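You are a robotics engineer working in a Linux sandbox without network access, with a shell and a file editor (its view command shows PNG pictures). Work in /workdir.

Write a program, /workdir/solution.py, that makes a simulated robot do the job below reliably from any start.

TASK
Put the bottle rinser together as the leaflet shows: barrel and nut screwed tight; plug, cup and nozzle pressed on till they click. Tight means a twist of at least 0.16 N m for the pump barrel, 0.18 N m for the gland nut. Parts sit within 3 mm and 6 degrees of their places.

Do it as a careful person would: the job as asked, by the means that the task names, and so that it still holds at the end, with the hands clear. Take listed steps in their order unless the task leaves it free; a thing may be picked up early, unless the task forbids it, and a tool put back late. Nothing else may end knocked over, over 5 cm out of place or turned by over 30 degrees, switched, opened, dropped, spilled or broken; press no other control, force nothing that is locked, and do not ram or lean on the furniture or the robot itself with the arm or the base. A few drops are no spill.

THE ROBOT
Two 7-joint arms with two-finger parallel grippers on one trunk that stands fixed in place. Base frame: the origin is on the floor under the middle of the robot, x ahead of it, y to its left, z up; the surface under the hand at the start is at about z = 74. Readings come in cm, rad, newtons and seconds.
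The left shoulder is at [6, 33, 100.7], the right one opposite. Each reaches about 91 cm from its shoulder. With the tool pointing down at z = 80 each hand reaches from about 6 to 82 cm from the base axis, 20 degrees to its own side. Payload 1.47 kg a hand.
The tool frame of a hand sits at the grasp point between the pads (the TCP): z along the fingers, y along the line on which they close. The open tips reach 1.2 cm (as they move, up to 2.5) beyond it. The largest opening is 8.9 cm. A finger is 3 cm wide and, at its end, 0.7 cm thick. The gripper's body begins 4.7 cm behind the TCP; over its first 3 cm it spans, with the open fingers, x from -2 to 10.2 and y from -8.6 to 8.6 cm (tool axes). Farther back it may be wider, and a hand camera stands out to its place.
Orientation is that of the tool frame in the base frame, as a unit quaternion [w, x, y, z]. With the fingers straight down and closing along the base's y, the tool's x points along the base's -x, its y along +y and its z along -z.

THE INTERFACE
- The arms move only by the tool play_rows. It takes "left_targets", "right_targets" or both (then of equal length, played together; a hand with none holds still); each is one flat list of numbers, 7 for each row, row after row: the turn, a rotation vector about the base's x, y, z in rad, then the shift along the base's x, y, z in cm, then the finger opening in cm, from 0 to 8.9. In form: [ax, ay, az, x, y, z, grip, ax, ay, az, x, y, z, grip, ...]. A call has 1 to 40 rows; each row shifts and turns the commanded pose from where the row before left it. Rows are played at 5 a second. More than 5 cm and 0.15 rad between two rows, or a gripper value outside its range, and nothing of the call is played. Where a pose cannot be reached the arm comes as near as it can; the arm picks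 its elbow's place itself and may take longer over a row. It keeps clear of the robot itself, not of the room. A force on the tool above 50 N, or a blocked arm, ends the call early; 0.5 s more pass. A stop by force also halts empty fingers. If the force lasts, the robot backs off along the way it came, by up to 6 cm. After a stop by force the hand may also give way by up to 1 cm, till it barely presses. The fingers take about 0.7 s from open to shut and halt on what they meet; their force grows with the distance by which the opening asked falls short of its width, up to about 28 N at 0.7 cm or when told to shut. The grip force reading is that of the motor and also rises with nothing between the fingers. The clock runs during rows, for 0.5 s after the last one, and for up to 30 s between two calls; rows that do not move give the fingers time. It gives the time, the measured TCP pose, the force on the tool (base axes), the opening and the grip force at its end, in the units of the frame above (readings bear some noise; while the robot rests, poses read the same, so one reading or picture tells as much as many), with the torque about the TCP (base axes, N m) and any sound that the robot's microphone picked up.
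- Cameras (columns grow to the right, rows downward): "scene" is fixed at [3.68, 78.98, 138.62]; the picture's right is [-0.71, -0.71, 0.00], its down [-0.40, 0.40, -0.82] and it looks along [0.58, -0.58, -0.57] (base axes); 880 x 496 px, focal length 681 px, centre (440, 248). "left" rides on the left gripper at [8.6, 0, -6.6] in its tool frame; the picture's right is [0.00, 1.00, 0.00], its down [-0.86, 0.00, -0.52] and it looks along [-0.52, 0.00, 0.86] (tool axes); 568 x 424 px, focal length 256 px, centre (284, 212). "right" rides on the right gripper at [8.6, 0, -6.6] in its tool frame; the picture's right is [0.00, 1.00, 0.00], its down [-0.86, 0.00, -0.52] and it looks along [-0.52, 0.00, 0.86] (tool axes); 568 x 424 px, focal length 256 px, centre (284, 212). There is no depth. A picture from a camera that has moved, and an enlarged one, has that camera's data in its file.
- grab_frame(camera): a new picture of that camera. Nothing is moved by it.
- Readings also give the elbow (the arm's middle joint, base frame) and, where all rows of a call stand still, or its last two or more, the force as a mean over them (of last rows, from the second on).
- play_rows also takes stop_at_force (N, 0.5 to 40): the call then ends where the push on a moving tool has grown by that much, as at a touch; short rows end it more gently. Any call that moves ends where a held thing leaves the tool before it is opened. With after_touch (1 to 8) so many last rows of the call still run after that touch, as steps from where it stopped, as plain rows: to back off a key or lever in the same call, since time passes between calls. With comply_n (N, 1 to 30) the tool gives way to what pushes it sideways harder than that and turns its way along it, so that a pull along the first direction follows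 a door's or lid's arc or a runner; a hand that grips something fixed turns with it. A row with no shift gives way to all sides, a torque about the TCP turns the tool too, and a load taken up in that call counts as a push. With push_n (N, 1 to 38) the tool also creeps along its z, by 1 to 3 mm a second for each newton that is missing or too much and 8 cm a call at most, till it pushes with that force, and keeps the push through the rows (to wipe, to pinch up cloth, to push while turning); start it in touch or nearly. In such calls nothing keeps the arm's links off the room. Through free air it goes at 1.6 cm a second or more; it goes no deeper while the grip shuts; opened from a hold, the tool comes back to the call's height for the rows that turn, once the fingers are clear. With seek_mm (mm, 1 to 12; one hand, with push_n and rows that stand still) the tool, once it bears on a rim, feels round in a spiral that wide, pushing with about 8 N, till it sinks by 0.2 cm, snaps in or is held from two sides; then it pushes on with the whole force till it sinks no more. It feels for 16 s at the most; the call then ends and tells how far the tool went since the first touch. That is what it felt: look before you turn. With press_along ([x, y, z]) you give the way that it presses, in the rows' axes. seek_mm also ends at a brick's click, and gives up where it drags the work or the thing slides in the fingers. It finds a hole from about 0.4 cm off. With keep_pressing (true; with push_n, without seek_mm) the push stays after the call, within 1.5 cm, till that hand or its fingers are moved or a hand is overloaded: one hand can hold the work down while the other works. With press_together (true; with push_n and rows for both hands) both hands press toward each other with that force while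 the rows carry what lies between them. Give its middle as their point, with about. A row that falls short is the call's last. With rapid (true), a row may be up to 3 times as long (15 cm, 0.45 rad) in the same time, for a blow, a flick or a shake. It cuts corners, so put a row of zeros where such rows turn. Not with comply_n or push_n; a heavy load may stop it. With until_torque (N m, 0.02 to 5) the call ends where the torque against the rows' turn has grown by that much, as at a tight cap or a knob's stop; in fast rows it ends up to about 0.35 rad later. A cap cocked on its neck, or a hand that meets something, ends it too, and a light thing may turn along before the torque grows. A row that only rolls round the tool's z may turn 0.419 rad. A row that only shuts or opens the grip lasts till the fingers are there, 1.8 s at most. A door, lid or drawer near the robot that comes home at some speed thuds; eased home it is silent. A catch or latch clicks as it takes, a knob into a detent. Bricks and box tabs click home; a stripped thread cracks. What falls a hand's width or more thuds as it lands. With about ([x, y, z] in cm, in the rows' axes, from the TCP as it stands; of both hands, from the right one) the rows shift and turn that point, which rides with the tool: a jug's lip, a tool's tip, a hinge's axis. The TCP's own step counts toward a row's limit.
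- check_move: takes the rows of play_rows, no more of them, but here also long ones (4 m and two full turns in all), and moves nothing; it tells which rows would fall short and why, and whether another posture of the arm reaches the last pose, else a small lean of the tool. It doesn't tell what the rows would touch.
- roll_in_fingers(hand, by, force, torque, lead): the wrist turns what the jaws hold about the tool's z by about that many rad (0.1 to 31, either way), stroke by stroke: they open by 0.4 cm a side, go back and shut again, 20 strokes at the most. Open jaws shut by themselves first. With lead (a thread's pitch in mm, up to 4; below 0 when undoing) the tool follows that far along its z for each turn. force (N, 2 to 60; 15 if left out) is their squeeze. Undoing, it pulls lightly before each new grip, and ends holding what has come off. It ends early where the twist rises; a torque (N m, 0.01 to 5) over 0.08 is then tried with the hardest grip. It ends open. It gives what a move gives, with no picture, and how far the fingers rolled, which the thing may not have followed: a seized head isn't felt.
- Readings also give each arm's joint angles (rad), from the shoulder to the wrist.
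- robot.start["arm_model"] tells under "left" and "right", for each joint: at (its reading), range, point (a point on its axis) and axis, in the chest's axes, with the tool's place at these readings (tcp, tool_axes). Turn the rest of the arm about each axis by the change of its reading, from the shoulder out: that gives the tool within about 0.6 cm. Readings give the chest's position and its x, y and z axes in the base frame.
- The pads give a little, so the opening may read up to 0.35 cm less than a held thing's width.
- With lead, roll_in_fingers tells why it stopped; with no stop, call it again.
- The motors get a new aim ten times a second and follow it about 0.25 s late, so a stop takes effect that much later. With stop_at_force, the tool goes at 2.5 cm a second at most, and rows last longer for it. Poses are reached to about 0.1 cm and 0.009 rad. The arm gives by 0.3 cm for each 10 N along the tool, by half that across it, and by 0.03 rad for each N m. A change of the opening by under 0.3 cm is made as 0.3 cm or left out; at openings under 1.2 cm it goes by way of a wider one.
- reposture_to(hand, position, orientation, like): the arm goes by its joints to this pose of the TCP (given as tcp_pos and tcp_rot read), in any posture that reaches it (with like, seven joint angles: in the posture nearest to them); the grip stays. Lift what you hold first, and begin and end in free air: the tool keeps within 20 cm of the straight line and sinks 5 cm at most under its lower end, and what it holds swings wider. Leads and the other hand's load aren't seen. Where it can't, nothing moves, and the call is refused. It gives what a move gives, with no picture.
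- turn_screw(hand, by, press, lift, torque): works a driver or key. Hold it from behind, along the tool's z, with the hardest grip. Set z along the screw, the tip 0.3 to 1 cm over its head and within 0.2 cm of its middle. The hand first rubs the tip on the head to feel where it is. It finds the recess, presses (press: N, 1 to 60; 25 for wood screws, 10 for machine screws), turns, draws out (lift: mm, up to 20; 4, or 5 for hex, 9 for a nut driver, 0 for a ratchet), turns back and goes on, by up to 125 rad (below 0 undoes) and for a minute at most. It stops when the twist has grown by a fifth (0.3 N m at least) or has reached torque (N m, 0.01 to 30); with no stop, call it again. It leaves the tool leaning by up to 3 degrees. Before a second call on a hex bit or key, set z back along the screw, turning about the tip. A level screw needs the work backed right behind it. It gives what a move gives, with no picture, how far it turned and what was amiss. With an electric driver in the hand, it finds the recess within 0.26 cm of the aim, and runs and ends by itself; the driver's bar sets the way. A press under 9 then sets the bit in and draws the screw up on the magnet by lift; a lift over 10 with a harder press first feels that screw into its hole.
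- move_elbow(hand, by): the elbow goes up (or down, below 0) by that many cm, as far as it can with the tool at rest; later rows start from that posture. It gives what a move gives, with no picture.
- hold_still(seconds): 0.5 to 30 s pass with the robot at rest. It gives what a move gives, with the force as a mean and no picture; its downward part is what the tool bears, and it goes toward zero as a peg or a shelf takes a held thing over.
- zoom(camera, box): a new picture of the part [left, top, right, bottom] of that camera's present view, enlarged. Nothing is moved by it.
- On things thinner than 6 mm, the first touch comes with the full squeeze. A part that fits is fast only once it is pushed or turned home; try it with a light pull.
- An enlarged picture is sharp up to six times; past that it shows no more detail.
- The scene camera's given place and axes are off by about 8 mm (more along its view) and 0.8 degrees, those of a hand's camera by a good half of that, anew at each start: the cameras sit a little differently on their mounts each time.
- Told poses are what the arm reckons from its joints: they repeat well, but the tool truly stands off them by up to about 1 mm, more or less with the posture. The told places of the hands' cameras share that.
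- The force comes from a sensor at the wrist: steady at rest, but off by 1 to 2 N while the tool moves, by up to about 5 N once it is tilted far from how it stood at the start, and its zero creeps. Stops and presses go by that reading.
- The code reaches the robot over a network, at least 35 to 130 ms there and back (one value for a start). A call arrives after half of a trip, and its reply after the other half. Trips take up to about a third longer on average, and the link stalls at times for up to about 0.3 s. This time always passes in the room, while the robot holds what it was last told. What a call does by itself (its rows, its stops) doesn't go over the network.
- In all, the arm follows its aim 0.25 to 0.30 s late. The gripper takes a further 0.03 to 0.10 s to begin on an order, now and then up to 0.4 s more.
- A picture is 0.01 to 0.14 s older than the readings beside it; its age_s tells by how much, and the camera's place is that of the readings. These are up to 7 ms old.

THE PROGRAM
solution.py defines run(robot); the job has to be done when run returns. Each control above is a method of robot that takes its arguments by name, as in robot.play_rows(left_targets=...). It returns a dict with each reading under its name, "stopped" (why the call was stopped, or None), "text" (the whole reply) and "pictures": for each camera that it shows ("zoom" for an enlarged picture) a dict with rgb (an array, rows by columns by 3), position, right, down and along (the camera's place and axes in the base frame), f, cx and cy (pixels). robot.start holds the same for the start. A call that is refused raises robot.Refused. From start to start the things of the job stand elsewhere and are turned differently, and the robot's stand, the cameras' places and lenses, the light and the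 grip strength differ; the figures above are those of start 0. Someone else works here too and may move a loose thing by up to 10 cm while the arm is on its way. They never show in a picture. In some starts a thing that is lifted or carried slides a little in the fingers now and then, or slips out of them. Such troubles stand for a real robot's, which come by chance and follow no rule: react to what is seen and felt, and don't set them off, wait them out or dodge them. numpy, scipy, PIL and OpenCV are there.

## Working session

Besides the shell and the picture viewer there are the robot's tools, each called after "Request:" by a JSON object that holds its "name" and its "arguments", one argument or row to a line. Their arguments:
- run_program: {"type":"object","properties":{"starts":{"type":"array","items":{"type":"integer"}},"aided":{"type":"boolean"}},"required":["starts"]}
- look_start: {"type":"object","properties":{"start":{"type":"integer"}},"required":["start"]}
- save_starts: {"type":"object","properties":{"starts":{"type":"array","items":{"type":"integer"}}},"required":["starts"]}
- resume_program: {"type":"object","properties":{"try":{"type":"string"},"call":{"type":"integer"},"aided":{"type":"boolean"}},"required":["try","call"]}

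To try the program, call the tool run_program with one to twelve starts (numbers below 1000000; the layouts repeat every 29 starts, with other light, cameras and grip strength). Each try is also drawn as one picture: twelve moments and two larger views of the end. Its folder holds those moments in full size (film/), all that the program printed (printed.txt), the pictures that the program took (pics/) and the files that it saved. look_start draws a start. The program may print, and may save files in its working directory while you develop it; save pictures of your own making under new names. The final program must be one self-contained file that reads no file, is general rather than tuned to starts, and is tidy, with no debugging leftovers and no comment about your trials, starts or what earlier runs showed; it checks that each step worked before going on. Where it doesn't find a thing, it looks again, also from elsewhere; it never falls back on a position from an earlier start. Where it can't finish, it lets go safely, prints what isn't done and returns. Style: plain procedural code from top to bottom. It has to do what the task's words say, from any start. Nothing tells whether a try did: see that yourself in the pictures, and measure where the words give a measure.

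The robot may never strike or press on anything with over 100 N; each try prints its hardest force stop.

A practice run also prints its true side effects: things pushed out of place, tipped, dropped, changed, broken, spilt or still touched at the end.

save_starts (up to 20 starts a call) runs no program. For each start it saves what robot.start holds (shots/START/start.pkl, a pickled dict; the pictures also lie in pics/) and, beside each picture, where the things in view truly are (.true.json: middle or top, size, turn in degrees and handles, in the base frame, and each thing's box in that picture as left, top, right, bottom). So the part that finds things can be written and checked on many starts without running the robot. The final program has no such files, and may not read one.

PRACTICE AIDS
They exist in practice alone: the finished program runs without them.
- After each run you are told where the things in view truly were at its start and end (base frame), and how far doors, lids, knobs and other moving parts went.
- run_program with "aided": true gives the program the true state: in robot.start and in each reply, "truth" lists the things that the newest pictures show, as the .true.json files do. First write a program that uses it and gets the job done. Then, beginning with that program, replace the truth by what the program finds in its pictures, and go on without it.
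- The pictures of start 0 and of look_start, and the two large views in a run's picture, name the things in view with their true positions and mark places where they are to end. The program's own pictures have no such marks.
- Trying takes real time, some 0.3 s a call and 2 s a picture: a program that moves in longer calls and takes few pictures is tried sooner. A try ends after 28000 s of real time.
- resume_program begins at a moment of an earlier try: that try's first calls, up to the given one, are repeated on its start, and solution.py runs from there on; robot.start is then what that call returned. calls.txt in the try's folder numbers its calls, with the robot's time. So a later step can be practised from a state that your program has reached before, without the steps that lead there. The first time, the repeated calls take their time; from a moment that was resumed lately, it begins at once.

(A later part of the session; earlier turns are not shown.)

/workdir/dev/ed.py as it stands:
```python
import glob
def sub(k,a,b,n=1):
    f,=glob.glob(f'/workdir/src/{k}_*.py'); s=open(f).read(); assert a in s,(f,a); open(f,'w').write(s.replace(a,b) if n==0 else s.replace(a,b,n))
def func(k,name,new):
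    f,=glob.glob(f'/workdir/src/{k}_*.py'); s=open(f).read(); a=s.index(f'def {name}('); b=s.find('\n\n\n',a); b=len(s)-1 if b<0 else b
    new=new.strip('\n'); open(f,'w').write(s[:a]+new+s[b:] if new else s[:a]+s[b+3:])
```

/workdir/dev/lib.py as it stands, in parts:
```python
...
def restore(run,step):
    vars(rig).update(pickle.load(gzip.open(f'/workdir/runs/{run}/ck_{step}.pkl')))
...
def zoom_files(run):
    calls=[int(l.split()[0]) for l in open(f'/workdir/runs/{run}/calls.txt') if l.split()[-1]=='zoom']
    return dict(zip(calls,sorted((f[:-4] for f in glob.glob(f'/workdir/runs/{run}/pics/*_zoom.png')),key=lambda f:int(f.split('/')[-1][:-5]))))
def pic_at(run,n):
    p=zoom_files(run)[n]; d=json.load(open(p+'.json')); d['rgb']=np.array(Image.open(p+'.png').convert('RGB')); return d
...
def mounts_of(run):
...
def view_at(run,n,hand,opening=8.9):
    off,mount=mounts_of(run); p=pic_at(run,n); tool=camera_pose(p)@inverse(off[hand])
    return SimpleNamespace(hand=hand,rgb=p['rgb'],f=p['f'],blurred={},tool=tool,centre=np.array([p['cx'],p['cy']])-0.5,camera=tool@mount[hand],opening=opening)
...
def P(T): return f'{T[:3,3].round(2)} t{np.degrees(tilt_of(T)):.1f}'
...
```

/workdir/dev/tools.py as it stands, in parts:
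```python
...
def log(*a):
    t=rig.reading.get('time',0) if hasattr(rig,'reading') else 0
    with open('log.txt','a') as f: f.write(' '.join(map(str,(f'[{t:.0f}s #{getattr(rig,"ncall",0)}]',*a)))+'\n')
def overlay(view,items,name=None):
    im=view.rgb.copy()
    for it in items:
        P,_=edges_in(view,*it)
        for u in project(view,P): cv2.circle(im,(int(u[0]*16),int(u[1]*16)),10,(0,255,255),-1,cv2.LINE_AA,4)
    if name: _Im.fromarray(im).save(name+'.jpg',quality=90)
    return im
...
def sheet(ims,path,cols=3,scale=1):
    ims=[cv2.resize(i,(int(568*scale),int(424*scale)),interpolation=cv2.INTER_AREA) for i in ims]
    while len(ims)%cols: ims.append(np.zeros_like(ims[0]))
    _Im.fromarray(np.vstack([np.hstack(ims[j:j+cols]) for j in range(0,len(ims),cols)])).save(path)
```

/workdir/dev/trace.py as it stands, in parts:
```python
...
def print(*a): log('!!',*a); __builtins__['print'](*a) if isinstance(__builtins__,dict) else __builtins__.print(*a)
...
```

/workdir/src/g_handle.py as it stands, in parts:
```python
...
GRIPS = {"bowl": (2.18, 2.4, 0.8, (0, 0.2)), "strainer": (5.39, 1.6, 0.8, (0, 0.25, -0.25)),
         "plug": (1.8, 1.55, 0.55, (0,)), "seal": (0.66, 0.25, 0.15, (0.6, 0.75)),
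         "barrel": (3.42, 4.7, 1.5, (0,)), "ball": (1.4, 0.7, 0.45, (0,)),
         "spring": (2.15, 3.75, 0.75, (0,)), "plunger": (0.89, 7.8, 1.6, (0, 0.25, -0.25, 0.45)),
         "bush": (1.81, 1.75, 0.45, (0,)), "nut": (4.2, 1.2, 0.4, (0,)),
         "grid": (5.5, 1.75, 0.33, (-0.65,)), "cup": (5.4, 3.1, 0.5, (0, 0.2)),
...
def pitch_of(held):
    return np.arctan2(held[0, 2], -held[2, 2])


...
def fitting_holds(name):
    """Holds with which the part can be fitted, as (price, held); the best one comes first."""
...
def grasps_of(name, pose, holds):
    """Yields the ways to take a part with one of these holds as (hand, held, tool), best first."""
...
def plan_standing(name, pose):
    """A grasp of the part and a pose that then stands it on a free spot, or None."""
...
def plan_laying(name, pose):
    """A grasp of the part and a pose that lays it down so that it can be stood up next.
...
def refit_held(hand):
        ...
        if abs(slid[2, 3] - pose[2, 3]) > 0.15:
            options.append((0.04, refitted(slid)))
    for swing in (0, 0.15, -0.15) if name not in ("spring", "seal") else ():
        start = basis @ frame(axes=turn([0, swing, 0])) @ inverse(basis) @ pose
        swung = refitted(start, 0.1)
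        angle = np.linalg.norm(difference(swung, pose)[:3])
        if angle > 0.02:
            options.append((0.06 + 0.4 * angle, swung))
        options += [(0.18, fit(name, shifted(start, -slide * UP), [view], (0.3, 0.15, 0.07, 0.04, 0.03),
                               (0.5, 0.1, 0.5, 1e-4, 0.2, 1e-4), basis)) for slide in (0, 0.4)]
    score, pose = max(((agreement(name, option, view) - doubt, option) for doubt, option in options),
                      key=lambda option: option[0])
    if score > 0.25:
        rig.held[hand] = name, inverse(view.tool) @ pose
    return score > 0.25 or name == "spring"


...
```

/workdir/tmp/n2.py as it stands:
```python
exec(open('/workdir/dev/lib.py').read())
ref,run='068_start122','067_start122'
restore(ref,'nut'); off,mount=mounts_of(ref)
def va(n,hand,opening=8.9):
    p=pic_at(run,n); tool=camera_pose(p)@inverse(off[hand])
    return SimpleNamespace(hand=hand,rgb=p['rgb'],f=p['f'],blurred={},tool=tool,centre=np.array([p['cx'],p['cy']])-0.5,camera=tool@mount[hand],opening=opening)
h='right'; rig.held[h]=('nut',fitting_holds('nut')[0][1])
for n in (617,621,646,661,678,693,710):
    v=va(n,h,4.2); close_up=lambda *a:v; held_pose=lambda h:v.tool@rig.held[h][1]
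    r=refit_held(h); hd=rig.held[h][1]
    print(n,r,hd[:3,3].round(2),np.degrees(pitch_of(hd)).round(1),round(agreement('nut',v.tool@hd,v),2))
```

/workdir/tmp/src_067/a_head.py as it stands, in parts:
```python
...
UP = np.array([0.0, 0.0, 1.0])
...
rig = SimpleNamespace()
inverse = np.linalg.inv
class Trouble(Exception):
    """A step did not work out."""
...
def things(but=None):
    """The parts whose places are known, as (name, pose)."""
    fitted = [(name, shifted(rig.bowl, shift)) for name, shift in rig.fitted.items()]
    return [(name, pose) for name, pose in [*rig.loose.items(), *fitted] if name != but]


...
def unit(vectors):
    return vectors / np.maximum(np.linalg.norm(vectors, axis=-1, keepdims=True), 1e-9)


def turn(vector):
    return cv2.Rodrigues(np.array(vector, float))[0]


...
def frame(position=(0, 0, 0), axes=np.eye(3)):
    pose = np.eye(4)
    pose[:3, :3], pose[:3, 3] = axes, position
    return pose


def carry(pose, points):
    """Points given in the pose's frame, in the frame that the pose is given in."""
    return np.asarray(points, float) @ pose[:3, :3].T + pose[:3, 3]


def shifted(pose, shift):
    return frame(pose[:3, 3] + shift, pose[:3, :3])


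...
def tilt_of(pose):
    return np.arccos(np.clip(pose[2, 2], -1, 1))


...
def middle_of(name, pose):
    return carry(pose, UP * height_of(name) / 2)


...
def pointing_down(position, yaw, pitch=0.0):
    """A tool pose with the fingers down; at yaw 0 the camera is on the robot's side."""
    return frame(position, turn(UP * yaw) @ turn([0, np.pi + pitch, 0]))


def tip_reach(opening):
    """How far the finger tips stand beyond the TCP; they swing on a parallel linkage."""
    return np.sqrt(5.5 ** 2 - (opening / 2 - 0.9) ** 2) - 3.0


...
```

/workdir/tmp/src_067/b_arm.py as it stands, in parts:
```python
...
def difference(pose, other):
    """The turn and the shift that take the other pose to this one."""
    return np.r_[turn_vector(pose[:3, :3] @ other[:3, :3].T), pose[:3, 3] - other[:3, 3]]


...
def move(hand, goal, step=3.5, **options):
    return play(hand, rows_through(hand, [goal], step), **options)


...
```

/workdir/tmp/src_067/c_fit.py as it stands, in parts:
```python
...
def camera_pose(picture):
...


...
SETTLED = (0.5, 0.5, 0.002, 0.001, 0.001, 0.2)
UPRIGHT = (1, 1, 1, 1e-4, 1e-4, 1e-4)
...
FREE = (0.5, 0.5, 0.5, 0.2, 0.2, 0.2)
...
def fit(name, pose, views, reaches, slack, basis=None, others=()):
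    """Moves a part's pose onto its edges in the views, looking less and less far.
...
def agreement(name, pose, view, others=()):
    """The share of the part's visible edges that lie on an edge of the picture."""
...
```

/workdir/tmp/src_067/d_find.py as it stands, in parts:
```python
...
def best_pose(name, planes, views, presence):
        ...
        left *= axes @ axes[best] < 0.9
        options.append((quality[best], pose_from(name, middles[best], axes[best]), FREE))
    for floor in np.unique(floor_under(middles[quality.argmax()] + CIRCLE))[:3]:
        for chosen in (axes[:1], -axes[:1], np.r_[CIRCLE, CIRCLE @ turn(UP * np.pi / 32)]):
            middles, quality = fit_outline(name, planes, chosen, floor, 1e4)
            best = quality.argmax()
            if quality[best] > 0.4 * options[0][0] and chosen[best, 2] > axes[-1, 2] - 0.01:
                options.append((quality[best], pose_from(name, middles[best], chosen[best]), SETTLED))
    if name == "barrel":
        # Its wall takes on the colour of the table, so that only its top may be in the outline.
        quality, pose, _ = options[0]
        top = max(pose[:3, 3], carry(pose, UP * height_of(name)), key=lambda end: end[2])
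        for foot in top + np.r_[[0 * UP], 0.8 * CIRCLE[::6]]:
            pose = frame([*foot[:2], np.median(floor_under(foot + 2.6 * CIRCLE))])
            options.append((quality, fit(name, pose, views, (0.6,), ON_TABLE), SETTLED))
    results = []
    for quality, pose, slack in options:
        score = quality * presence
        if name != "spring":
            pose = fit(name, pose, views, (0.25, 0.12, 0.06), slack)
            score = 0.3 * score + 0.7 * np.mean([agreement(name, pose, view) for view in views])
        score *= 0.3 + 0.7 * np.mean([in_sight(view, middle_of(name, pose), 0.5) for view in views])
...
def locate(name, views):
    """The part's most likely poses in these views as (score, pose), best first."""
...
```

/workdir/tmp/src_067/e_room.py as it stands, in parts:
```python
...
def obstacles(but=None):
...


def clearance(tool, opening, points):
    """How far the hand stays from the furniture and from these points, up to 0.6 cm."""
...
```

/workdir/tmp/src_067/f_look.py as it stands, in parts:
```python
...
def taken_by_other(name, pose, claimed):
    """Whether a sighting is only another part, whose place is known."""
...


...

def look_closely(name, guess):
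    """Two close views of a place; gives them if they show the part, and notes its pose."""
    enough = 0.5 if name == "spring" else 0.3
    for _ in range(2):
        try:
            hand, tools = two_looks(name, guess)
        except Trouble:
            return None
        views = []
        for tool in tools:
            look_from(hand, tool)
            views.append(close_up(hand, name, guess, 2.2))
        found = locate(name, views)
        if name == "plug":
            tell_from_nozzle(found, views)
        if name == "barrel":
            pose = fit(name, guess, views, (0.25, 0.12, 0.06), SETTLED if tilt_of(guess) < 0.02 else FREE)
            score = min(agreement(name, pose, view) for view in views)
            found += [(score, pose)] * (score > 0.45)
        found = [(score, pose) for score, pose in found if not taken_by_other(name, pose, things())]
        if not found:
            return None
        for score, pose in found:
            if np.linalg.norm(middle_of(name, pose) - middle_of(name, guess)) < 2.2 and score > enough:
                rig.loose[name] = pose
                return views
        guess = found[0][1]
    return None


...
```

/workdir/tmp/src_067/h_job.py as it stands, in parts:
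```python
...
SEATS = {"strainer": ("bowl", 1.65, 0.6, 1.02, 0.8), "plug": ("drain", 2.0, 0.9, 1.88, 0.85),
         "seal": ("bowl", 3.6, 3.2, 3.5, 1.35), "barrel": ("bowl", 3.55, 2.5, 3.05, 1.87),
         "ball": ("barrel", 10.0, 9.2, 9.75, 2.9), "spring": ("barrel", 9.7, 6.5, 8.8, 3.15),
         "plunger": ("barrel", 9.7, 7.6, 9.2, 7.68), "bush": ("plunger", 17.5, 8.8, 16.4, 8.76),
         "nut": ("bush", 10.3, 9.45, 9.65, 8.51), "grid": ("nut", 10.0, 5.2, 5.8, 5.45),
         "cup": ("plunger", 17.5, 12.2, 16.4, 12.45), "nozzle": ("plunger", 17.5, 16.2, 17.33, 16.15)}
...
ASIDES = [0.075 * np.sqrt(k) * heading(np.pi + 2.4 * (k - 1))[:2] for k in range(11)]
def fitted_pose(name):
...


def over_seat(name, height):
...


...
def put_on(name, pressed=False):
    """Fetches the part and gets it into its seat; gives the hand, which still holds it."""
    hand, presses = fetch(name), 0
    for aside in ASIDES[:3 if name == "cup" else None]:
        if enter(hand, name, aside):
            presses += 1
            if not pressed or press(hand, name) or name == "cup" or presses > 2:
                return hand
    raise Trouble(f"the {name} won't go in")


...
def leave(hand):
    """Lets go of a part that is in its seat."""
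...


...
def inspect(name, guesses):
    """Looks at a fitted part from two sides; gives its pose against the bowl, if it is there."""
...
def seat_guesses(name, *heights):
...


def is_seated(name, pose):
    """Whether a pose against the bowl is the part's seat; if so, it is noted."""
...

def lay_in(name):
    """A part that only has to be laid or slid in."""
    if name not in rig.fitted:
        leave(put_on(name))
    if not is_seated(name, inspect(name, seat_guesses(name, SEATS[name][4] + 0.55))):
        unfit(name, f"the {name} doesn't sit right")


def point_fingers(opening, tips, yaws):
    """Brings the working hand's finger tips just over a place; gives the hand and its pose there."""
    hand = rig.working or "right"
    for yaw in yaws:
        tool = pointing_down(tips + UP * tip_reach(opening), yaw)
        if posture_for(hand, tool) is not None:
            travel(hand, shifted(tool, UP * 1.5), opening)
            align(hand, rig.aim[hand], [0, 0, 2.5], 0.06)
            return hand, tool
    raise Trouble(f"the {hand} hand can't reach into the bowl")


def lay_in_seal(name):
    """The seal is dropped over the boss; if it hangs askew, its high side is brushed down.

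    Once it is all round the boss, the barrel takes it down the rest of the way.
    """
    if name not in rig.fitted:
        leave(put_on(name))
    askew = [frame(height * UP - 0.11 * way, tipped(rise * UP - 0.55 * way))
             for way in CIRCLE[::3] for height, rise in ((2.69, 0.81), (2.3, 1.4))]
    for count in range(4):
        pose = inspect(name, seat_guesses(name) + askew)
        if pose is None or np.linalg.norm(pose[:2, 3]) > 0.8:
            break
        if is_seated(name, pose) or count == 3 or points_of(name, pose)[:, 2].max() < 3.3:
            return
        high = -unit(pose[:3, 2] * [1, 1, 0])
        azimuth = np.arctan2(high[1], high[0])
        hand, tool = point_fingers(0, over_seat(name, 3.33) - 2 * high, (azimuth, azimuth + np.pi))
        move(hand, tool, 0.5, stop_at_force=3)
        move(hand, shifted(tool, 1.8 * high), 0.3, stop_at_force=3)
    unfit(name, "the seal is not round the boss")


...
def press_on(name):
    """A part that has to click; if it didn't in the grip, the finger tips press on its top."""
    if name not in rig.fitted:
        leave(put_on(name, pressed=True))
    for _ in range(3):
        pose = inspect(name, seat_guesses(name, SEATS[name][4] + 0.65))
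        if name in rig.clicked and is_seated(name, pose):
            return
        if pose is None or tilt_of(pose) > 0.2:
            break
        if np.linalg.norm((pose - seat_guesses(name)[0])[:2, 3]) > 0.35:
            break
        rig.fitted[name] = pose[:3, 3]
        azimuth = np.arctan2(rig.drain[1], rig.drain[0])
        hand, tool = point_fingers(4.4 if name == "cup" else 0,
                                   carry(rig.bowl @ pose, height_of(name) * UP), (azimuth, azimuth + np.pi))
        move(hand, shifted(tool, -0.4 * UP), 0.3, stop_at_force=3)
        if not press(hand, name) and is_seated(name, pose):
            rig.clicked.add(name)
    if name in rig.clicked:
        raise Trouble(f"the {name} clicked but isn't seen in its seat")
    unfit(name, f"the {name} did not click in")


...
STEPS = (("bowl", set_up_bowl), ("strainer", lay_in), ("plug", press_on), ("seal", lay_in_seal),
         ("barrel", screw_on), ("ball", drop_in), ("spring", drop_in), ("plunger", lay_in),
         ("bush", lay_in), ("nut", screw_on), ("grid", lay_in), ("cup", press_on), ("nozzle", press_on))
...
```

```bash
cd /workdir && cat > tmp/n3.py <<'EOF'
exec(open('/workdir/dev/lib.py').read())
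cv2.setNumThreads(1)
import sys
runs=sorted(os.path.basename(d) for d in glob.glob('/workdir/runs/04[24]_*')+glob.glob('/workdir/runs/068_*'))[int(sys.argv[1])::2]
for run in runs:
    try: off,mount=mounts_of(run)
    except Exception as e: continue
    cur=None
    for l in open(f'/workdir/runs/{run}/log.txt'):
        m=re.search(r'take (\w+) (\w+) pitch (\S+) .*\[(\S+) (\S+) (\S+)\]',l)
        if m: cur=(m[1],m[2],frame([float(m[4]),float(m[5]),float(m[6])],pointing_down((0,0,0),0,float(m[3]))[:3,:3].T)); k=0; continue
        m=re.search(r'#(\d+)\]\s+held (\w+) gap (\S+) \S+ moved \[(\S+) (\S+) (\S+)\]',l)
        if not m or not cur or m[2] in('bowl','ball','cup','spring','seal') or cur[1] not in off: continue
        k+=1
        if k>2: continue
        n=int(m[1]); name,h,held=cur
        if n not in zoom_files(run): continue
        v=view_at(run,n,h,float(m[3])); pose=v.tool@held
        gripped=carry(v.tool,[0,0,tip_reach(GRIPS[name][0])-0.4]); sight,across=unit(gripped-v.camera[:3,3]),v.tool[:3,1]; basis=frame(gripped,np.c_[np.cross(across,sight),across,sight])
        p0=fit(name,pose,[v],(0.1,0.05,0.03),(0.1,0.05,1e-4,1e-4,1e-4,1e-4),basis); s0=agreement(name,p0,v)
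        fr=[fit(name,shifted(basis@frame(axes=turn([0,sw,0]))@inverse(basis)@pose,-sl*UP),[v],(0.3,0.15,0.07,0.04,0.03),(0.5,0.1,0.5,1e-4,0.2,1e-4),basis) for sw in (0,0.15,-0.15) for sl in (0,0.4)]
        S=[agreement(name,p,v) for p in fr]; p1=fr[np.argmax(S)]; a,b=inverse(v.tool)@p0,inverse(v.tool)@p1
        print(run,n,name,f'{s0:.2f} {max(S):.2f} gain {max(S)-s0:.2f}',' '.join(f'{x:.2f}' for x in (b-a)[:3,3]),f'{np.degrees(pitch_of(b)-pitch_of(a)):.1f}','logged',m[4],m[5],m[6],flush=True)
EOF
(timeout 200 python3 tmp/n3.py 0 > tmp/n3_0.txt 2>&1 &) ; timeout 200 python3 tmp/n3.py 1 > tmp/n3_1.txt 2>&1; sleep 2; cat tmp/n3_?.txt | wc -l; python3 - <<'EOF'
import numpy as np,collections
D=collections.defaultdict(list)
for f in ('tmp/n3_0.txt','tmp/n3_1.txt'):
    for l in open(f):
        t=l.split()
        if len(t)<12: print(l); continue
        v=[float(x) for x in (t[3],t[6],t[7],t[9],t[10])]; D[t[2]].append(v)
        if v[1]>0.08: print(l.strip())
for k,v in D.items():
    v=np.array(v); print(k,len(v),'s0,gain,dx,dz,pitch med',np.median(v,0).round(2),'p10',np.percentile(v,10,0).round(2),'p90',np.percentile(v,90,0).round(2))
EOF
```

```text
361
042_start34 146 strainer 0.45 0.69 gain 0.24 -0.11 0.01 0.12 0.6 logged 0.03 0.01 0.03
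042_start34 151 strainer 0.55 0.75 gain 0.20 -0.11 0.01 0.10 0.3 logged 0.00 -0.01 0.00
042_start34 187 plug 0.48 0.59 gain 0.11 -0.16 0.01 0.14 -1.1 logged -0.01 0.00 -0.01
042_start34 192 plug 0.43 0.54 gain 0.11 -0.16 0.01 0.14 -1.1 logged -0.00 0.00 -0.00
042_start34 688 nut 0.19 0.64 gain 0.45 0.02 0.02 0.35 0.0 logged 0.00 -0.00 0.39
042_start38 200 plug 0.42 0.57 gain 0.15 -0.21 -0.01 0.16 0.1 logged -0.02 -0.01 -0.02
042_start38 205 plug 0.28 0.46 gain 0.17 -0.23 -0.02 0.20 -1.5 logged -0.02 -0.01 -0.02
042_start38 634 nut 0.57 0.67 gain 0.10 -0.09 -0.02 0.07 -0.3 logged -0.00 -0.02 -0.00
042_start38 759 grid 0.53 0.67 gain 0.15 -0.07 -0.02 0.06 -0.1 logged 0.01 0.01 0.01
042_start38 763 grid 0.61 0.76 gain 0.15 -0.07 -0.02 0.06 -0.1 logged -0.00 0.01 -0.00
042_start42 511 plunger 0.54 0.71 gain 0.17 -0.13 -0.00 -0.01 0.8 logged -0.04 0.01 -0.04
042_start42 515 plunger 0.58 0.70 gain 0.11 -0.11 0.00 -0.05 1.1 logged 0.00 -0.00 0.00
042_start45 209 plug 0.35 0.58 gain 0.23 -0.20 -0.05 0.27 -2.2 logged -0.00 -0.01 -0.00
042_start45 214 plug 0.33 0.58 gain 0.25 -0.20 -0.05 0.28 -2.2 logged -0.00 -0.00 -0.00
042_start45 309 barrel 0.69 0.78 gain 0.09 -0.05 0.07 0.06 0.5 logged 0.01 -0.01 0.00
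042_start45 583 bush 0.64 0.73 gain 0.09 -0.10 -0.02 0.12 -0.1 logged -0.06 -0.05 -0.06
042_start45 587 bush 0.58 0.69 gain 0.11 -0.10 -0.03 0.12 -0.1 logged -0.00 -0.01 -0.00
042_start47 190 plug 0.47 0.58 gain 0.12 -0.17 0.02 0.15 -1.0 logged -0.02 -0.00 -0.02
042_start47 290 barrel 0.44 0.57 gain 0.13 0.06 0.01 -0.06 -1.5 logged -0.04 0.02 -0.04
042_start47 295 barrel 0.46 0.63 gain 0.17 0.08 0.01 -0.13 -0.3 logged 0.00 0.00 0.00
044_start58 721 grid 0.55 0.65 gain 0.10 -0.05 -0.02 0.08 -0.1 logged 0.00 -0.00 0.00
044_start58 725 grid 0.67 0.77 gain 0.09 -0.05 -0.00 0.08 -0.1 logged -0.00 -0.00 -0.00
044_start60 270 plug 0.49 0.59 gain 0.10 -0.14 0.02 0.19 -2.2 logged -0.01 0.01 -0.01
044_start60 275 plug 0.51 0.60 gain 0.10 -0.13 0.01 0.09 0.7 logged 0.01 0.00 0.01
044_start60 607 bush 0.21 0.63 gain 0.41 -0.08 0.03 -0.07 1.3 logged 0.05 0.00 -0.26
044_start62 190 plug 0.49 0.59 gain 0.10 -0.11 0.00 0.18 -1.1 logged -0.00 -0.00 -0.00
044_start62 195 plug 0.45 0.57 gain 0.11 -0.12 -0.00 0.17 -0.4 logged 0.00 -0.00 0.00
044_start62 502 plunger 0.53 0.68 gain 0.15 -0.11 0.00 -0.02 0.8 logged -0.03 0.00 -0.03
044_start62 506 plunger 0.66 0.79 gain 0.12 -0.13 -0.00 -0.01 0.8 logged 0.00 -0.01 0.00
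044_start66 146 strainer 0.71 0.84 gain 0.13 -0.05 0.02 0.04 -0.1 logged 0.00 0.04 0.00
044_start66 151 strainer 0.66 0.79 gain 0.13 -0.05 0.02 0.04 -0.1 logged 0.01 0.01 0.01
044_start66 187 plug 0.44 0.56 gain 0.13 -0.13 0.03 0.14 -1.0 logged 0.00 0.01 0.00
044_start66 192 plug 0.46 0.63 gain 0.17 -0.14 0.03 0.15 -1.0 logged 0.00 0.00 0.00
044_start66 525 plunger 0.58 0.69 gain 0.11 -0.21 0.00 0.29 0.1 logged -0.02 0.02 -0.02
044_start66 529 plunger 0.64 0.75 gain 0.11 -0.01 0.01 0.00 0.6 logged -0.11 0.00 0.14
044_start69 188 plug 0.42 0.55 gain 0.13 -0.14 0.01 0.05 2.9 logged -0.01 0.01 -0.00
044_start69 193 plug 0.42 0.54 gain 0.13 -0.15 0.01 0.06 2.8 logged 0.00 0.00 0.00
044_start69 287 barrel 0.56 0.66 gain 0.10 0.07 -0.00 -0.04 -2.0 logged -0.02 0.02 0.00
044_start69 292 barrel 0.56 0.75 gain 0.18 0.01 0.01 -0.01 -1.6 logged -0.00 0.01 -0.00
044_start69 519 plunger 0.53 0.64 gain 0.11 -0.11 -0.00 -0.05 0.8 logged -0.05 0.01 -0.05
044_start69 865 nozzle 0.15 0.73 gain 0.58 -0.19 0.01 -0.04 -0.0 logged -0.02 0.01 -0.02
044_start69 869 nozzle 0.19 0.74 gain 0.55 -0.19 0.00 -0.05 0.3 logged -0.00 0.00 -0.00
068_start117 191 plug 0.43 0.63 gain 0.20 -0.21 0.01 0.18 -1.2 logged -0.00 0.01 -0.00
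068_start117 196 plug 0.40 0.57 gain 0.17 -0.22 0.01 0.17 -0.7 logged -0.00 0.01 -0.00
068_start117 619 plunger 0.46 0.63 gain 0.17 -0.10 0.02 -0.05 0.5 logged -0.03 0.01 -0.03
068_start117 623 plunger 0.50 0.68 gain 0.18 -0.09 0.01 -0.08 0.6 logged -0.03 -0.01 -0.04
068_start117 665 bush 0.55 0.65 gain 0.11 -0.13 0.01 0.11 0.4 logged 0.01 0.01 0.01
068_start117 669 bush 0.59 0.68 gain 0.10 -0.12 0.01 0.11 0.3 logged -0.00 0.00 -0.00
068_start117 720 nut 0.22 0.72 gain 0.50 -0.03 0.01 0.39 -0.4 logged 0.00 -0.00 0.42
042_start35 146 strainer 0.53 0.68 gain 0.15 -0.06 -0.00 0.03 -0.5 logged -0.00 -0.01 -0.00
042_start35 151 strainer 0.49 0.73 gain 0.23 -0.05 -0.02 0.02 -0.8 logged -0.00 0.01 -0.00
042_start35 193 plug 0.13 0.58 gain 0.45 -0.19 0.00 0.03 -0.3 logged -0.02 0.00 -0.02
042_start35 198 plug 0.12 0.54 gain 0.43 -0.19 0.00 0.00 1.1 logged -0.00 0.00 -0.00
042_start35 287 barrel 0.53 0.67 gain 0.14 -0.03 -0.01 0.07 -1.1 logged -0.14 -0.01 0.07
042_start35 292 barrel 0.61 0.77 gain 0.16 -0.05 0.00 0.09 -1.0 logged 0.00 0.00 0.00
042_start41 189 plug 0.43 0.59 gain 0.16 -0.14 0.00 0.22 -1.8 logged -0.03 0.00 -0.01
042_start41 194 plug 0.41 0.52 gain 0.11 -0.15 0.00 0.23 -1.9 logged -0.00 0.00 -0.00
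042_start41 326 barrel 0.41 0.60 gain 0.19 -0.12 0.02 -0.00 -0.3 logged -0.01 -0.00 -0.01
042_start41 581 bush 0.59 0.69 gain 0.10 -0.16 0.00 0.13 0.4 logged -0.00 -0.00 -0.00
042_start41 585 bush 0.56 0.67 gain 0.11 -0.16 0.01 0.13 0.6 logged -0.00 -0.00 -0.00
042_start41 632 nut 0.25 0.70 gain 0.45 -0.05 -0.00 0.40 -0.1 logged -0.00 -0.00 0.48
042_start44 145 strainer 0.70 0.81 gain 0.11 -0.07 -0.01 0.06 0.1 logged -0.00 -0.02 -0.00
042_start44 150 strainer 0.71 0.84 gain 0.14 -0.07 -0.01 0.06 0.0 logged 0.00 -0.00 0.00
042_start44 187 plug 0.37 0.57 gain 0.20 -0.10 -0.00 0.12 2.2 logged -0.02 0.00 -0.01
042_start44 192 plug 0.36 0.57 gain 0.21 -0.10 -0.00 0.12 2.1 logged -0.00 0.00 -0.00
042_start44 728 grid 0.64 0.73 gain 0.09 0.10 -0.03 -0.08 -0.2 logged 0.04 -0.01 0.05
042_start44 835 nozzle 0.16 0.73 gain 0.57 -0.05 -0.03 -0.14 -0.9 logged 0.01 -0.03 -0.14
042_start44 839 nozzle 0.19 0.71 gain 0.53 -0.05 -0.03 -0.14 -0.9 logged 0.00 -0.01 0.00
042_start46 168 strainer 0.73 0.82 gain 0.09 -0.06 -0.01 0.05 0.0 logged -0.00 -0.01 -0.00
042_start46 205 plug 0.37 0.57 gain 0.20 -0.14 -0.01 0.25 -2.1 logged 0.01 -0.00 0.01
042_start46 210 plug 0.33 0.53 gain 0.20 -0.09 -0.00 0.11 1.8 logged 0.00 -0.00 0.00
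042_start46 327 barrel 0.55 0.66 gain 0.11 -0.08 -0.01 0.18 -1.4 logged -0.03 -0.03 -0.03
042_start46 332 barrel 0.56 0.65 gain 0.09 -0.07 -0.00 0.17 -1.4 logged -0.00 -0.01 -0.00
042_start48 195 plug 0.48 0.58 gain 0.09 -0.14 -0.02 0.15 -1.1 logged -0.01 0.00 -0.01
042_start48 942 grid 0.47 0.61 gain 0.14 -0.07 0.03 0.09 0.1 logged 0.02 0.02 0.02
042_start48 946 grid 0.56 0.70 gain 0.14 -0.08 0.03 0.09 0.2 logged 0.01 0.01 0.01
044_start59 196 plug 0.47 0.56 gain 0.09 -0.14 -0.01 0.13 -1.3 logged -0.01 -0.00 -0.01
044_start59 775 grid 0.57 0.70 gain 0.13 -0.06 -0.03 0.11 0.4 logged 0.00 0.01 0.00
044_start59 779 grid 0.61 0.76 gain 0.15 -0.06 -0.03 0.12 0.5 logged 0.00 0.00 0.00
044_start61 184 plug 0.42 0.58 gain 0.16 -0.17 -0.01 0.24 -1.9 logged -0.02 -0.00 -0.01
044_start61 189 plug 0.43 0.58 gain 0.15 -0.17 -0.01 0.24 -2.1 logged 0.00 -0.00 0.00
044_start65 233 plug 0.36 0.59 gain 0.23 -0.12 0.01 0.15 2.9 logged 0.01 0.00 0.01
044_start65 238 plug 0.15 0.62 gain 0.47 -0.12 0.02 0.50 1.6 logged -0.00 0.00 0.25
044_start68 187 plug 0.46 0.60 gain 0.14 -0.20 0.01 0.20 -1.3 logged -0.03 -0.00 -0.03
044_start72 146 strainer 0.61 0.73 gain 0.12 -0.02 -0.01 0.02 -0.6 logged 0.07 -0.00 0.08
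044_start72 151 strainer 0.56 0.75 gain 0.19 -0.01 -0.00 0.05 -0.5 logged 0.00 -0.00 0.00
044_start72 198 plug 0.14 0.59 gain 0.45 -0.10 0.01 -0.02 -1.5 logged -0.03 0.00 -0.03
044_start72 203 plug 0.20 0.49 gain 0.29 -0.11 0.01 -0.04 -1.0 logged 0.00 -0.00 0.00
068_start122 193 plug 0.51 0.60 gain 0.09 -0.13 -0.00 0.14 -1.2 logged 0.01 -0.00 0.01
068_start122 296 barrel 0.64 0.74 gain 0.10 -0.04 0.01 0.04 -0.9 logged -0.05 0.00 -0.02
068_start122 301 barrel 0.65 0.80 gain 0.16 -0.04 0.01 0.02 -1.0 logged -0.01 0.01 -0.01
068_start122 324 barrel 0.53 0.63 gain 0.09 -0.05 -0.00 0.11 0.0 logged -0.01 0.01 -0.01
068_start122 329 barrel 0.55 0.64 gain 0.09 -0.04 0.00 0.10 0.0 logged -0.00 0.00 -0.00
strainer 45 s0,gain,dx,dz,pitch med [ 0.71  0.03 -0.01  0.01  0.1 ] p10 [ 0.57  0.01 -0.06 -0.04 -0.46] p90 [0.79 0.15 0.04 0.05 0.3 ]
plug 46 s0,gain,dx,dz,pitch med [ 0.43  0.13 -0.14  0.15 -1.  ] p10 [ 0.24  0.07 -0.2   0.02 -2.1 ] p90 [ 0.51  0.27 -0.1   0.24  2.5 ]
barrel 76 s0,gain,dx,dz,pitch med [ 0.6   0.02 -0.02  0.06 -0.35] p10 [ 0.5   0.   -0.07 -0.02 -1.5 ] p90 [0.76 0.11 0.04 0.11 0.1 ]
plunger 40 s0,gain,dx,dz,pitch med [ 0.61  0.02 -0.01 -0.02  0.4 ] p10 [ 0.52  0.   -0.11 -0.07  0.1 ] p90 [0.7  0.12 0.03 0.03 0.8 ]
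bush 40 s0,gain,dx,dz,pitch med [ 0.64  0.03 -0.08  0.07  0.35] p10 [ 0.55  0.01 -0.12  0.04 -0.1 ] p90 [ 0.72  0.1  -0.05  0.12  0.61]
nut 40 s0,gain,dx,dz,pitch med [ 0.62  0.02  0.02 -0.01 -0.3 ] p10 [ 0.52  0.   -0.04 -0.06 -0.5 ] p90 [0.69 0.08 0.06 0.07 0.2 ]
grid 36 s0,gain,dx,dz,pitch med [ 0.65  0.04 -0.01  0.02  0.1 ] p10 [ 0.56  0.02 -0.07 -0.07 -0.25] p90 [0.72 0.14 0.05 0.1  0.4 ]
nozzle 38 s0,gain,dx,dz,pitch med [ 0.71  0.02 -0.06  0.04 -0.1 ] p10 [ 0.52  0.   -0.12 -0.03 -0.96] p90 [ 0.79  0.21 -0.01  0.09  0.33]
```

```bash
cd /workdir && python3 - <<'EOF'
import sys; sys.path.insert(0,'dev')
from ed import *
sub('g','''        options += [(0.18, fit(name, shifted(start, -slide * UP), [view], (0.3, 0.15, 0.07, 0.04, 0.03),
                               (0.5, 0.1, 0.5, 1e-4, 0.2, 1e-4), basis)) for slide in (0, 0.4)]
''','''        for slide in (0, 0.4):
            both = fit(name, shifted(start, -slide * UP), [view], (0.3, 0.15, 0.07, 0.04, 0.03),
                       (0.5, 0.1, 0.5, 1e-4, 0.2, 1e-4), basis)
            options.append((0.08 if np.linalg.norm(difference(both, pose)[:3]) > 0.055 else 0.3, both))
''')
sub('f','''        if name == "barrel":
            pose = fit(name, guess, views, (0.25, 0.12, 0.06), SETTLED if tilt_of(guess) < 0.02 else FREE)
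            score = min(agreement(name, pose, view) for view in views)
            found += [(score, pose)] * (score > 0.45)
        found = [(score, pose) for score, pose in found if not taken_by_other(name, pose, things())]
''','''        found = [(score, pose) for score, pose in found if not taken_by_other(name, pose, things())]
        if name == "barrel" or is_on_rinser(guess):
            others = things(name) if is_on_rinser(guess) else ()
            slack = SETTLED if tilt_of(guess) < 0.02 and not others else FREE
            pose = fit(name, guess, views, (0.25, 0.12, 0.06), slack, others=others)
            score = min(agreement(name, pose, view, others) for view in views)
            found += [(score, pose)] * (score > 0.45)
''')
sub('f','''def look_closely(name, guess):''','''def is_on_rinser(pose):
    return "bowl" in rig.fitted and np.linalg.norm((pose - rig.bowl)[:2, 3]) < 1.5


def look_closely(name, guess):''')
func('h','unfit','''
def unfit(name, why, seen=None):
    """Counts the part as loose again, so that it is looked for and fitted anew."""
    rig.loose[name] = fitted_pose(name) if seen is None else rig.bowl @ seen
    del rig.fitted[name]
    raise Trouble(why)
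''')
sub('h','''    if not is_seated(name, inspect(name, seat_guesses(name, SEATS[name][4] + 0.55))):
        unfit(name, f"the {name} doesn't sit right")''','''    pose = inspect(name, seat_guesses(name, SEATS[name][4] + 0.55))
    if not is_seated(name, pose):
        unfit(name, f"the {name} doesn't sit right", pose)''')
sub('h','''unfit(name, "the seal is not round the boss")''','''unfit(name, "the seal is not round the boss", pose)''')
sub('h','''unfit(name, f"the {name} did not click in")''','''unfit(name, f"the {name} did not click in", pose)''')
sub('h','''    for aside in ASIDES[:3 if name == "cup" else None]:''','''    for aside in ASIDES[:{"cup": 3, "nut": 4 + 3 * rig.mishaps}.get(name)]:''')
EOF
python3 tmp/n2.py; cat > tmp/n4.py <<'EOF'
exec(open('/workdir/dev/lib.py').read())
ref,run='068_start117','067_start117'
restore(ref,'nut'); off,mount=mounts_of(ref); print(off.keys())
def va(n,hand,opening=8.9):
    p=pic_at(run,n); tool=camera_pose(p)@inverse(off[hand])
    return SimpleNamespace(hand=hand,rgb=p['rgb'],f=p['f'],blurred={},tool=tool,centre=np.array([p['cx'],p['cy']])-0.5,camera=tool@mount[hand],opening=opening)
rig.loose['nut']=frame([62,-25.3,74]); del rig.fitted['bush']; rig.mishaps=1
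for h in off:
    b=fit('bowl',frame([35.8,8.7,74]),[va(661,h),va(665,h)],(0.4,0.2,0.1,0.05),UPRIGHT); s=agreement('bowl',b,va(661,h)); print(h,b[:3,3],s)
    if s<0.45: continue
    rig.bowl=frame([*b[:2,3],74]); O=things('bush')
    for ns in ((662,666),(672,675)):
        V=[va(n,h) for n in ns]
        for z in (8.76,9.2):
            p=fit('bush',shifted(rig.bowl,z*UP),V,(0.25,0.12,0.06),FREE,others=O); print(ns,z,P(inverse(rig.bowl)@p),[round(agreement('bush',p,v,O),2) for v in V])
    rig.loose['bush']=p
    for k,(hand,held,tool) in enumerate(islice(grasps_of('bush',p,fitting_holds('bush')),3)): print(hand,held[:3,3],P(tool),clearance(tool,3.01,obstacles('bush')))
EOF
python3 tmp/n4.py
```

```text
617 True [-0.12  0.01  3.7 ] 7.9 0.35
621 True [-0.01 -0.    3.76] 6.2 0.68
646 True [-0.01 -0.01  3.76] 6.2 0.7
661 True [-0.01 -0.01  3.77] 6.2 0.7
678 True [-0.01 -0.01  3.77] 6.2 0.71
693 True [-0.01 -0.01  3.77] 6.2 0.7
710 True [-0.   -0.01  3.77] 6.2 0.71
dict_keys(['left', 'right'])
left [35.753  8.652 74.016] 0.4480221239083425
right [35.722  8.524 73.675] 0.23261145559597238
```

```bash
cd /workdir && sed -i 's/if s<0.45/if s<0.4/' tmp/n4.py && cat >> tmp/n4.py <<'EOF'
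# other parts standing too high or tilted at their seats: is there a grasp?
full=dict(rig.fitted); order=[s for s,_ in STEPS]
for name in ('strainer','plunger','bush','nut','grid','cup','nozzle','barrel'):
    rig.fitted={'bowl':np.zeros(3)}
    for n in order[1:order.index(name)]: rig.fitted[n]=over_seat(n,SEATS[n][4])-rig.bowl[:3,3]
    rig.loose={}
    for dz,t in ((0.25,0),(0.55,0),(0.6,0.1),(1.0,0.2)):
        p=frame(over_seat(name,SEATS[name][4]+dz),turn([t,0,0])); rig.loose[name]=p
        g=next(iter(grasps_of(name,p,fitting_holds(name))),None)
        print(name,dz,t,None if g is None else (g[0],round(pitch_of(g[1]),2),g[1][:3,3].round(2)))
EOF
python3 tmp/n4.py
```

```text
dict_keys(['left', 'right'])
left [35.753  8.652 74.016] 0.4480221239083425
(662, 666) 8.76 [ 0.04 -0.05  8.88] t0.9 [0.44, 0.37]
(662, 666) 9.2 [0.04 0.05 9.27] t4.0 [0.67, 0.44]
(672, 675) 8.76 [0.12 0.05 8.85] t4.5 [0.39, 0.34]
(672, 675) 9.2 [0.04 0.05 9.19] t3.9 [0.61, 0.39]
left [0.  0.  3.8] [35.76  8.44 86.98] t176.1 0.4736416255331166
right [0.  0.  3.8] [35.76  8.44 86.98] t176.1 0.4736416255331024
right [0.  0.  3.8] [35.76  8.44 86.98] t176.1 0.4736416255331166
right [35.722  8.524 73.675] 0.23261145559597238
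strainer 0.25 0 ('right', np.float64(-0.0), array([0., 0., 3.]))
strainer 0.55 0 ('right', np.float64(-0.0), array([0., 0., 3.]))
strainer 0.6 0.1 ('right', np.float64(-0.0), array([0., 0., 3.]))
strainer 1.0 0.2 ('right', np.float64(-0.0), array([0., 0., 3.]))
plunger 0.25 0 ('right', np.float64(-0.0), array([0.  , 0.  , 8.68]))
plunger 0.55 0 ('left', np.float64(-0.0), array([0.  , 0.  , 8.68]))
plunger 0.6 0.1 ('right', np.float64(-0.0), array([0.  , 0.  , 8.68]))
plunger 1.0 0.2 ('right', np.float64(-0.0), array([0.  , 0.  , 8.68]))
bush 0.25 0 ('right', np.float64(-0.0), array([0. , 0. , 3.8]))
bush 0.55 0 ('right', np.float64(-0.0), array([0. , 0. , 3.8]))
bush 0.6 0.1 ('right', np.float64(-0.0), array([0. , 0. , 3.8]))
bush 1.0 0.2 ('right', np.float64(-0.0), array([0. , 0. , 3.8]))
nut 0.25 0 None
nut 0.55 0 None
nut 0.6 0.1 None
nut 1.0 0.2 ('right', np.float64(-0.0), array([0.  , 0.  , 3.17]))
grid 0.25 0 ('right', np.float64(-0.65), array([1.96, 0.  , 3.24]))
grid 0.55 0 ('right', np.float64(-0.65), array([1.96, 0.  , 3.24]))
grid 0.6 0.1 ('right', np.float64(-0.65), array([1.96, 0.  , 3.24]))
grid 1.0 0.2 ('right', np.float64(-0.65), array([1.96, 0.  , 3.24]))
cup 0.25 0 ('right', np.float64(-0.0), array([0. , 0. , 4.8]))
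cup 0.55 0 ('right', np.float64(-0.0), array([0. , 0. , 4.8]))
cup 0.6 0.1 ('right', np.float64(-0.0), array([0. , 0. , 4.8]))
cup 1.0 0.2 ('right', np.float64(-0.0), array([0. , 0. , 4.8]))
nozzle 0.25 0 ('right', np.float64(-0.0), array([0., 0., 3.]))
nozzle 0.55 0 ('left', np.float64(-0.0), array([0., 0., 3.]))
nozzle 0.6 0.1 ('right', np.float64(-0.0), array([0., 0., 3.]))
nozzle 1.0 0.2 ('right', np.float64(-0.0), array([0., 0., 3.]))
barrel 0.25 0 ('right', np.float64(-0.0), array([0.  , 0.  , 5.64]))
barrel 0.55 0 ('right', np.float64(-0.0), array([0.  , 0.  , 5.64]))
barrel 0.6 0.1 ('right', np.float64(-0.0), array([0.  , 0.  , 5.64]))
barrel 1.0 0.2 ('right', np.float64(-0.0), array([0.  , 0.  , 5.64]))
```

```bash
cd /workdir && python3 - <<'EOF'
import sys; sys.path.insert(0,'dev')
from ed import *
sub('f','''        if name == "barrel" or is_on_rinser(guess):
            others = things(name) if is_on_rinser(guess) else ()
            slack = SETTLED if tilt_of(guess) < 0.02 and not others else FREE
            pose = fit(name, guess, views, (0.25, 0.12, 0.06), slack, others=others)
            score = min(agreement(name, pose, view, others) for view in views)
            found += [(score, pose)] * (score > 0.45)
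''','''        if is_on_rinser(guess):
            pose = fit(name, guess, views, (0.25, 0.12, 0.06), FREE, others=things(name))
            score = np.mean([agreement(name, pose, view, things(name)) for view in views])
            found += [(score, pose)] * (score > 0.38)
        elif name == "barrel":
            pose = fit(name, guess, views, (0.25, 0.12, 0.06), SETTLED if tilt_of(guess) < 0.02 else FREE)
            score = min(agreement(name, pose, view) for view in views)
            found += [(score, pose)] * (score > 0.45 and not taken_by_other(name, pose, things()))
''')
s=open('src/h_job.py').read()
a=s.index('def lay_in(name):'); b=s.index('def point_fingers'); c=s.index('def lay_in_seal')
new='''def is_over_seat(name, pose):
    """Whether the part was seen nearly upright in its place, if perhaps too high."""
    return (pose is not None and tilt_of(pose) < 0.2
            and np.linalg.norm((pose - seat_guesses(name)[0])[:2, 3]) < 0.35)


'''+s[b:c]+'''def lay_in(name):
    """A part that only has to be laid or slid in; a bush that jams is eased down by its flange."""
    if name not in rig.fitted:
        leave(put_on(name))
    for count in range(3):
        pose = inspect(name, seat_guesses(name, SEATS[name][4] + 0.55))
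        if is_seated(name, pose):
            return
        if name != "bush" or count == 2 or not is_over_seat(name, pose):
            break
        hand, tool = point_fingers(2.2, carry(rig.bowl @ pose, 0.86 * UP), np.pi * np.array([0, 0.5, -0.5, 1]))
        move(hand, shifted(tool, UP * (SEATS[name][4] - pose[2, 3])), 0.3, stop_at_force=8)
    unfit(name, f"the {name} doesn't sit right", pose)


'''
open('src/h_job.py','w').write(s[:a]+new+s[c:])
sub('h','''        if pose is None or tilt_of(pose) > 0.2:
            break
        if np.linalg.norm((pose - seat_guesses(name)[0])[:2, 3]) > 0.35:
            break
''','''        if not is_over_seat(name, pose):
            break
''')
sub('h','np.pi * np.array([0, 0.5, -0.5, 1])','YAWS[::6] - np.pi / 2')
EOF
cat > tmp/n5.py <<'EOF'
exec(open('/workdir/dev/lib.py').read())
import time
ref,run='068_start122','067_start122'
restore(ref,'nut'); off,mount=mounts_of(ref)
def va(n,hand,opening=8.9):
    p=pic_at(run,n); tool=camera_pose(p)@inverse(off[hand])
    return SimpleNamespace(hand=hand,rgb=p['rgb'],f=p['f'],blurred={},tool=tool,centre=np.array([p['cx'],p['cy']])-0.5,camera=tool@mount[hand],opening=opening)
rig.bowl=frame([36.32,0.03,74]); rig.drain=np.array([-3.1,-4.5,0]); rig.fitted['plug']=rig.drain+0.85*UP
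for h in off:
    V=[va(n,h) for n in (785,789)]; F=locate('nut',V); print(h,[(round(s,2),P(p),p[:3,2].round(2)) for s,p in F[:2]])
    if F and F[0][0]>0.5: pose=F[0][1]
rig.loose['nut']=pose; print(middle_of('nut',pose))
for extra in (1.2,0.6,0.4):
    openings_for=lambda name:(GRIPS[name][0]+extra,GRIPS[name][0])
    t=time.time(); a=plan_standing('nut',pose); b=plan_laying('nut',pose); print(extra,a and P(a[2]),b and (P(b[2]),b[1][:3,3]),time.time()-t)
EOF
python3 tmp/n5.py
```

```text
left [(np.float64(0.34), '[36.21  5.54 76.41] t86.6', array([-0.37,  0.93,  0.06])), (np.float64(0.24), '[37.58  0.34 76.9 ] t90.0', array([-0.98,  0.19,  0.  ]))]
right [(np.float64(0.42), '[36.24  5.35 76.68] t86.7', array([-0.38,  0.92,  0.06])), (np.float64(0.25), '[37.11  1.58 77.55] t90.2', array([-0.6, -0.8, -0. ]))]Traceback (most recent call last):
  File "/workdir/tmp/n5.py", line 12, in <module>
    rig.loose['nut']=pose; print(middle_of('nut',pose))
                     ^^^^
NameError: name 'pose' is not defined
```

```bash
cd /workdir && sed -i 's/F\[0\]\[0\]>0.5: pose=F\[0\]\[1\]/F[0][0]>0.4: pose=F[0][1]; VV=V/' tmp/n5.py && cat >> tmp/n5.py <<'EOF'
W=[va(n,'right') for n in (740,743)]
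sheet([overlay(v,[('nut',pose)]) for v in VV+W]+[v.rgb for v in VV+W],'/workdir/tmp/a.png',4,0.8)
EOF
python3 tmp/n5.py
```

```text
left [(np.float64(0.34), '[36.21  5.54 76.41] t86.6', array([-0.37,  0.93,  0.06])), (np.float64(0.24), '[37.58  0.34 76.9 ] t90.0', array([-0.98,  0.19,  0.  ]))]
right [(np.float64(0.42), '[36.24  5.35 76.68] t86.7', array([-0.38,  0.92,  0.06])), (np.float64(0.25), '[37.11  1.58 77.55] t90.2', array([-0.6, -0.8, -0. ]))]
[35.941  6.078 76.729]
1.2 None None 6.488213539123535
0.6 None None 6.463118553161621
0.4 None ('[35.6   5.46 78.75] t157.4', array([0.301, 0.   , 2.148])) 5.37324857711792
```

View /workdir/tmp/a.png

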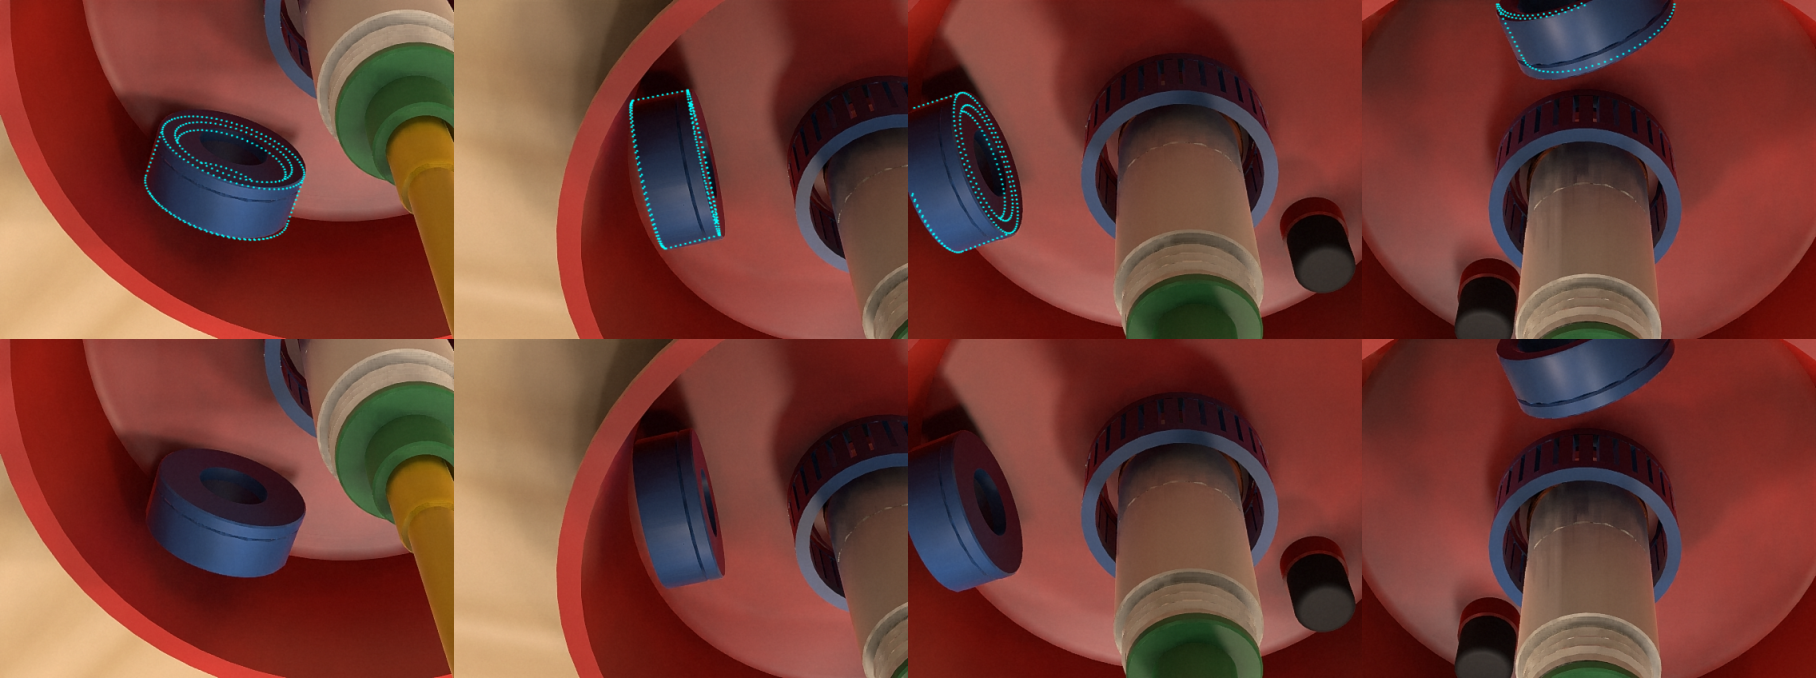

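```bash
cd /workdir && for d in runs/05[5-9]* runs/06*; do echo "$(basename $d) $(stat -c '%w' $d | cut -c12-19) $(stat -c '%y' $d/calls.txt | cut -c12-19) calls $(wc -l < $d/calls.txt) pics $(ls $d/pics 2>/dev/null | wc -l)"; done | awk 'NR<=12 || /06[1-9]_/'
```

```text
055_start87 01:05:36 00:00:00 calls 847 pics 372
055_start88 01:05:33 00:00:00 calls 858 pics 382
055_start89 01:06:06 00:00:00 calls 879 pics 392
055_start90 01:05:35 00:00:00 calls 990 pics 450
055_start91 01:06:37 00:00:00 calls 994 pics 466
055_start92 01:06:04 00:00:00 calls 928 pics 442
055_start93 01:06:07 00:00:00 calls 1081 pics 480
055_start94 01:05:37 00:00:00 calls 890 pics 382
055_start95 01:06:02 00:00:00 calls 1010 pics 470
055_start96 01:06:36 00:00:00 calls 988 pics 440
056_start100 01:42:38 00:00:00 calls 630 pics 322
056_start101 01:42:37 00:00:00 calls 980 pics 446
061_start128 04:28:08 00:00:00 calls 265 pics 158
062_start128 04:41:19 00:00:00 calls 262 pics 0
063_start128 04:53:38 00:00:00 calls 322 pics 24
064_start128 04:56:24 00:00:00 calls 261 pics 0
065_start128 04:58:06 00:00:00 calls 269 pics 0
066_start128 05:01:21 00:00:00 calls 327 pics 30
067_start116 05:08:11 00:00:00 calls 855 pics 380
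067_start117 05:07:15 00:00:00 calls 906 pics 544
067_start118 05:07:17 00:00:00 calls 934 pics 402
067_start119 05:08:13 00:00:00 calls 1033 pics 458
067_start120 05:06:33 00:00:00 calls 882 pics 382
067_start121 05:06:33 00:00:00 calls 880 pics 386
067_start122 05:06:34 00:00:00 calls 911 pics 444
067_start123 05:07:19 00:00:00 calls 1156 pics 498
067_start124 05:07:17 00:00:00 calls 855 pics 390
067_start125 05:06:34 00:00:00 calls 919 pics 404
068_start117 06:00:40 00:00:00 calls 827 pics 354
068_start122 06:00:41 00:00:00 calls 723 pics 322
```

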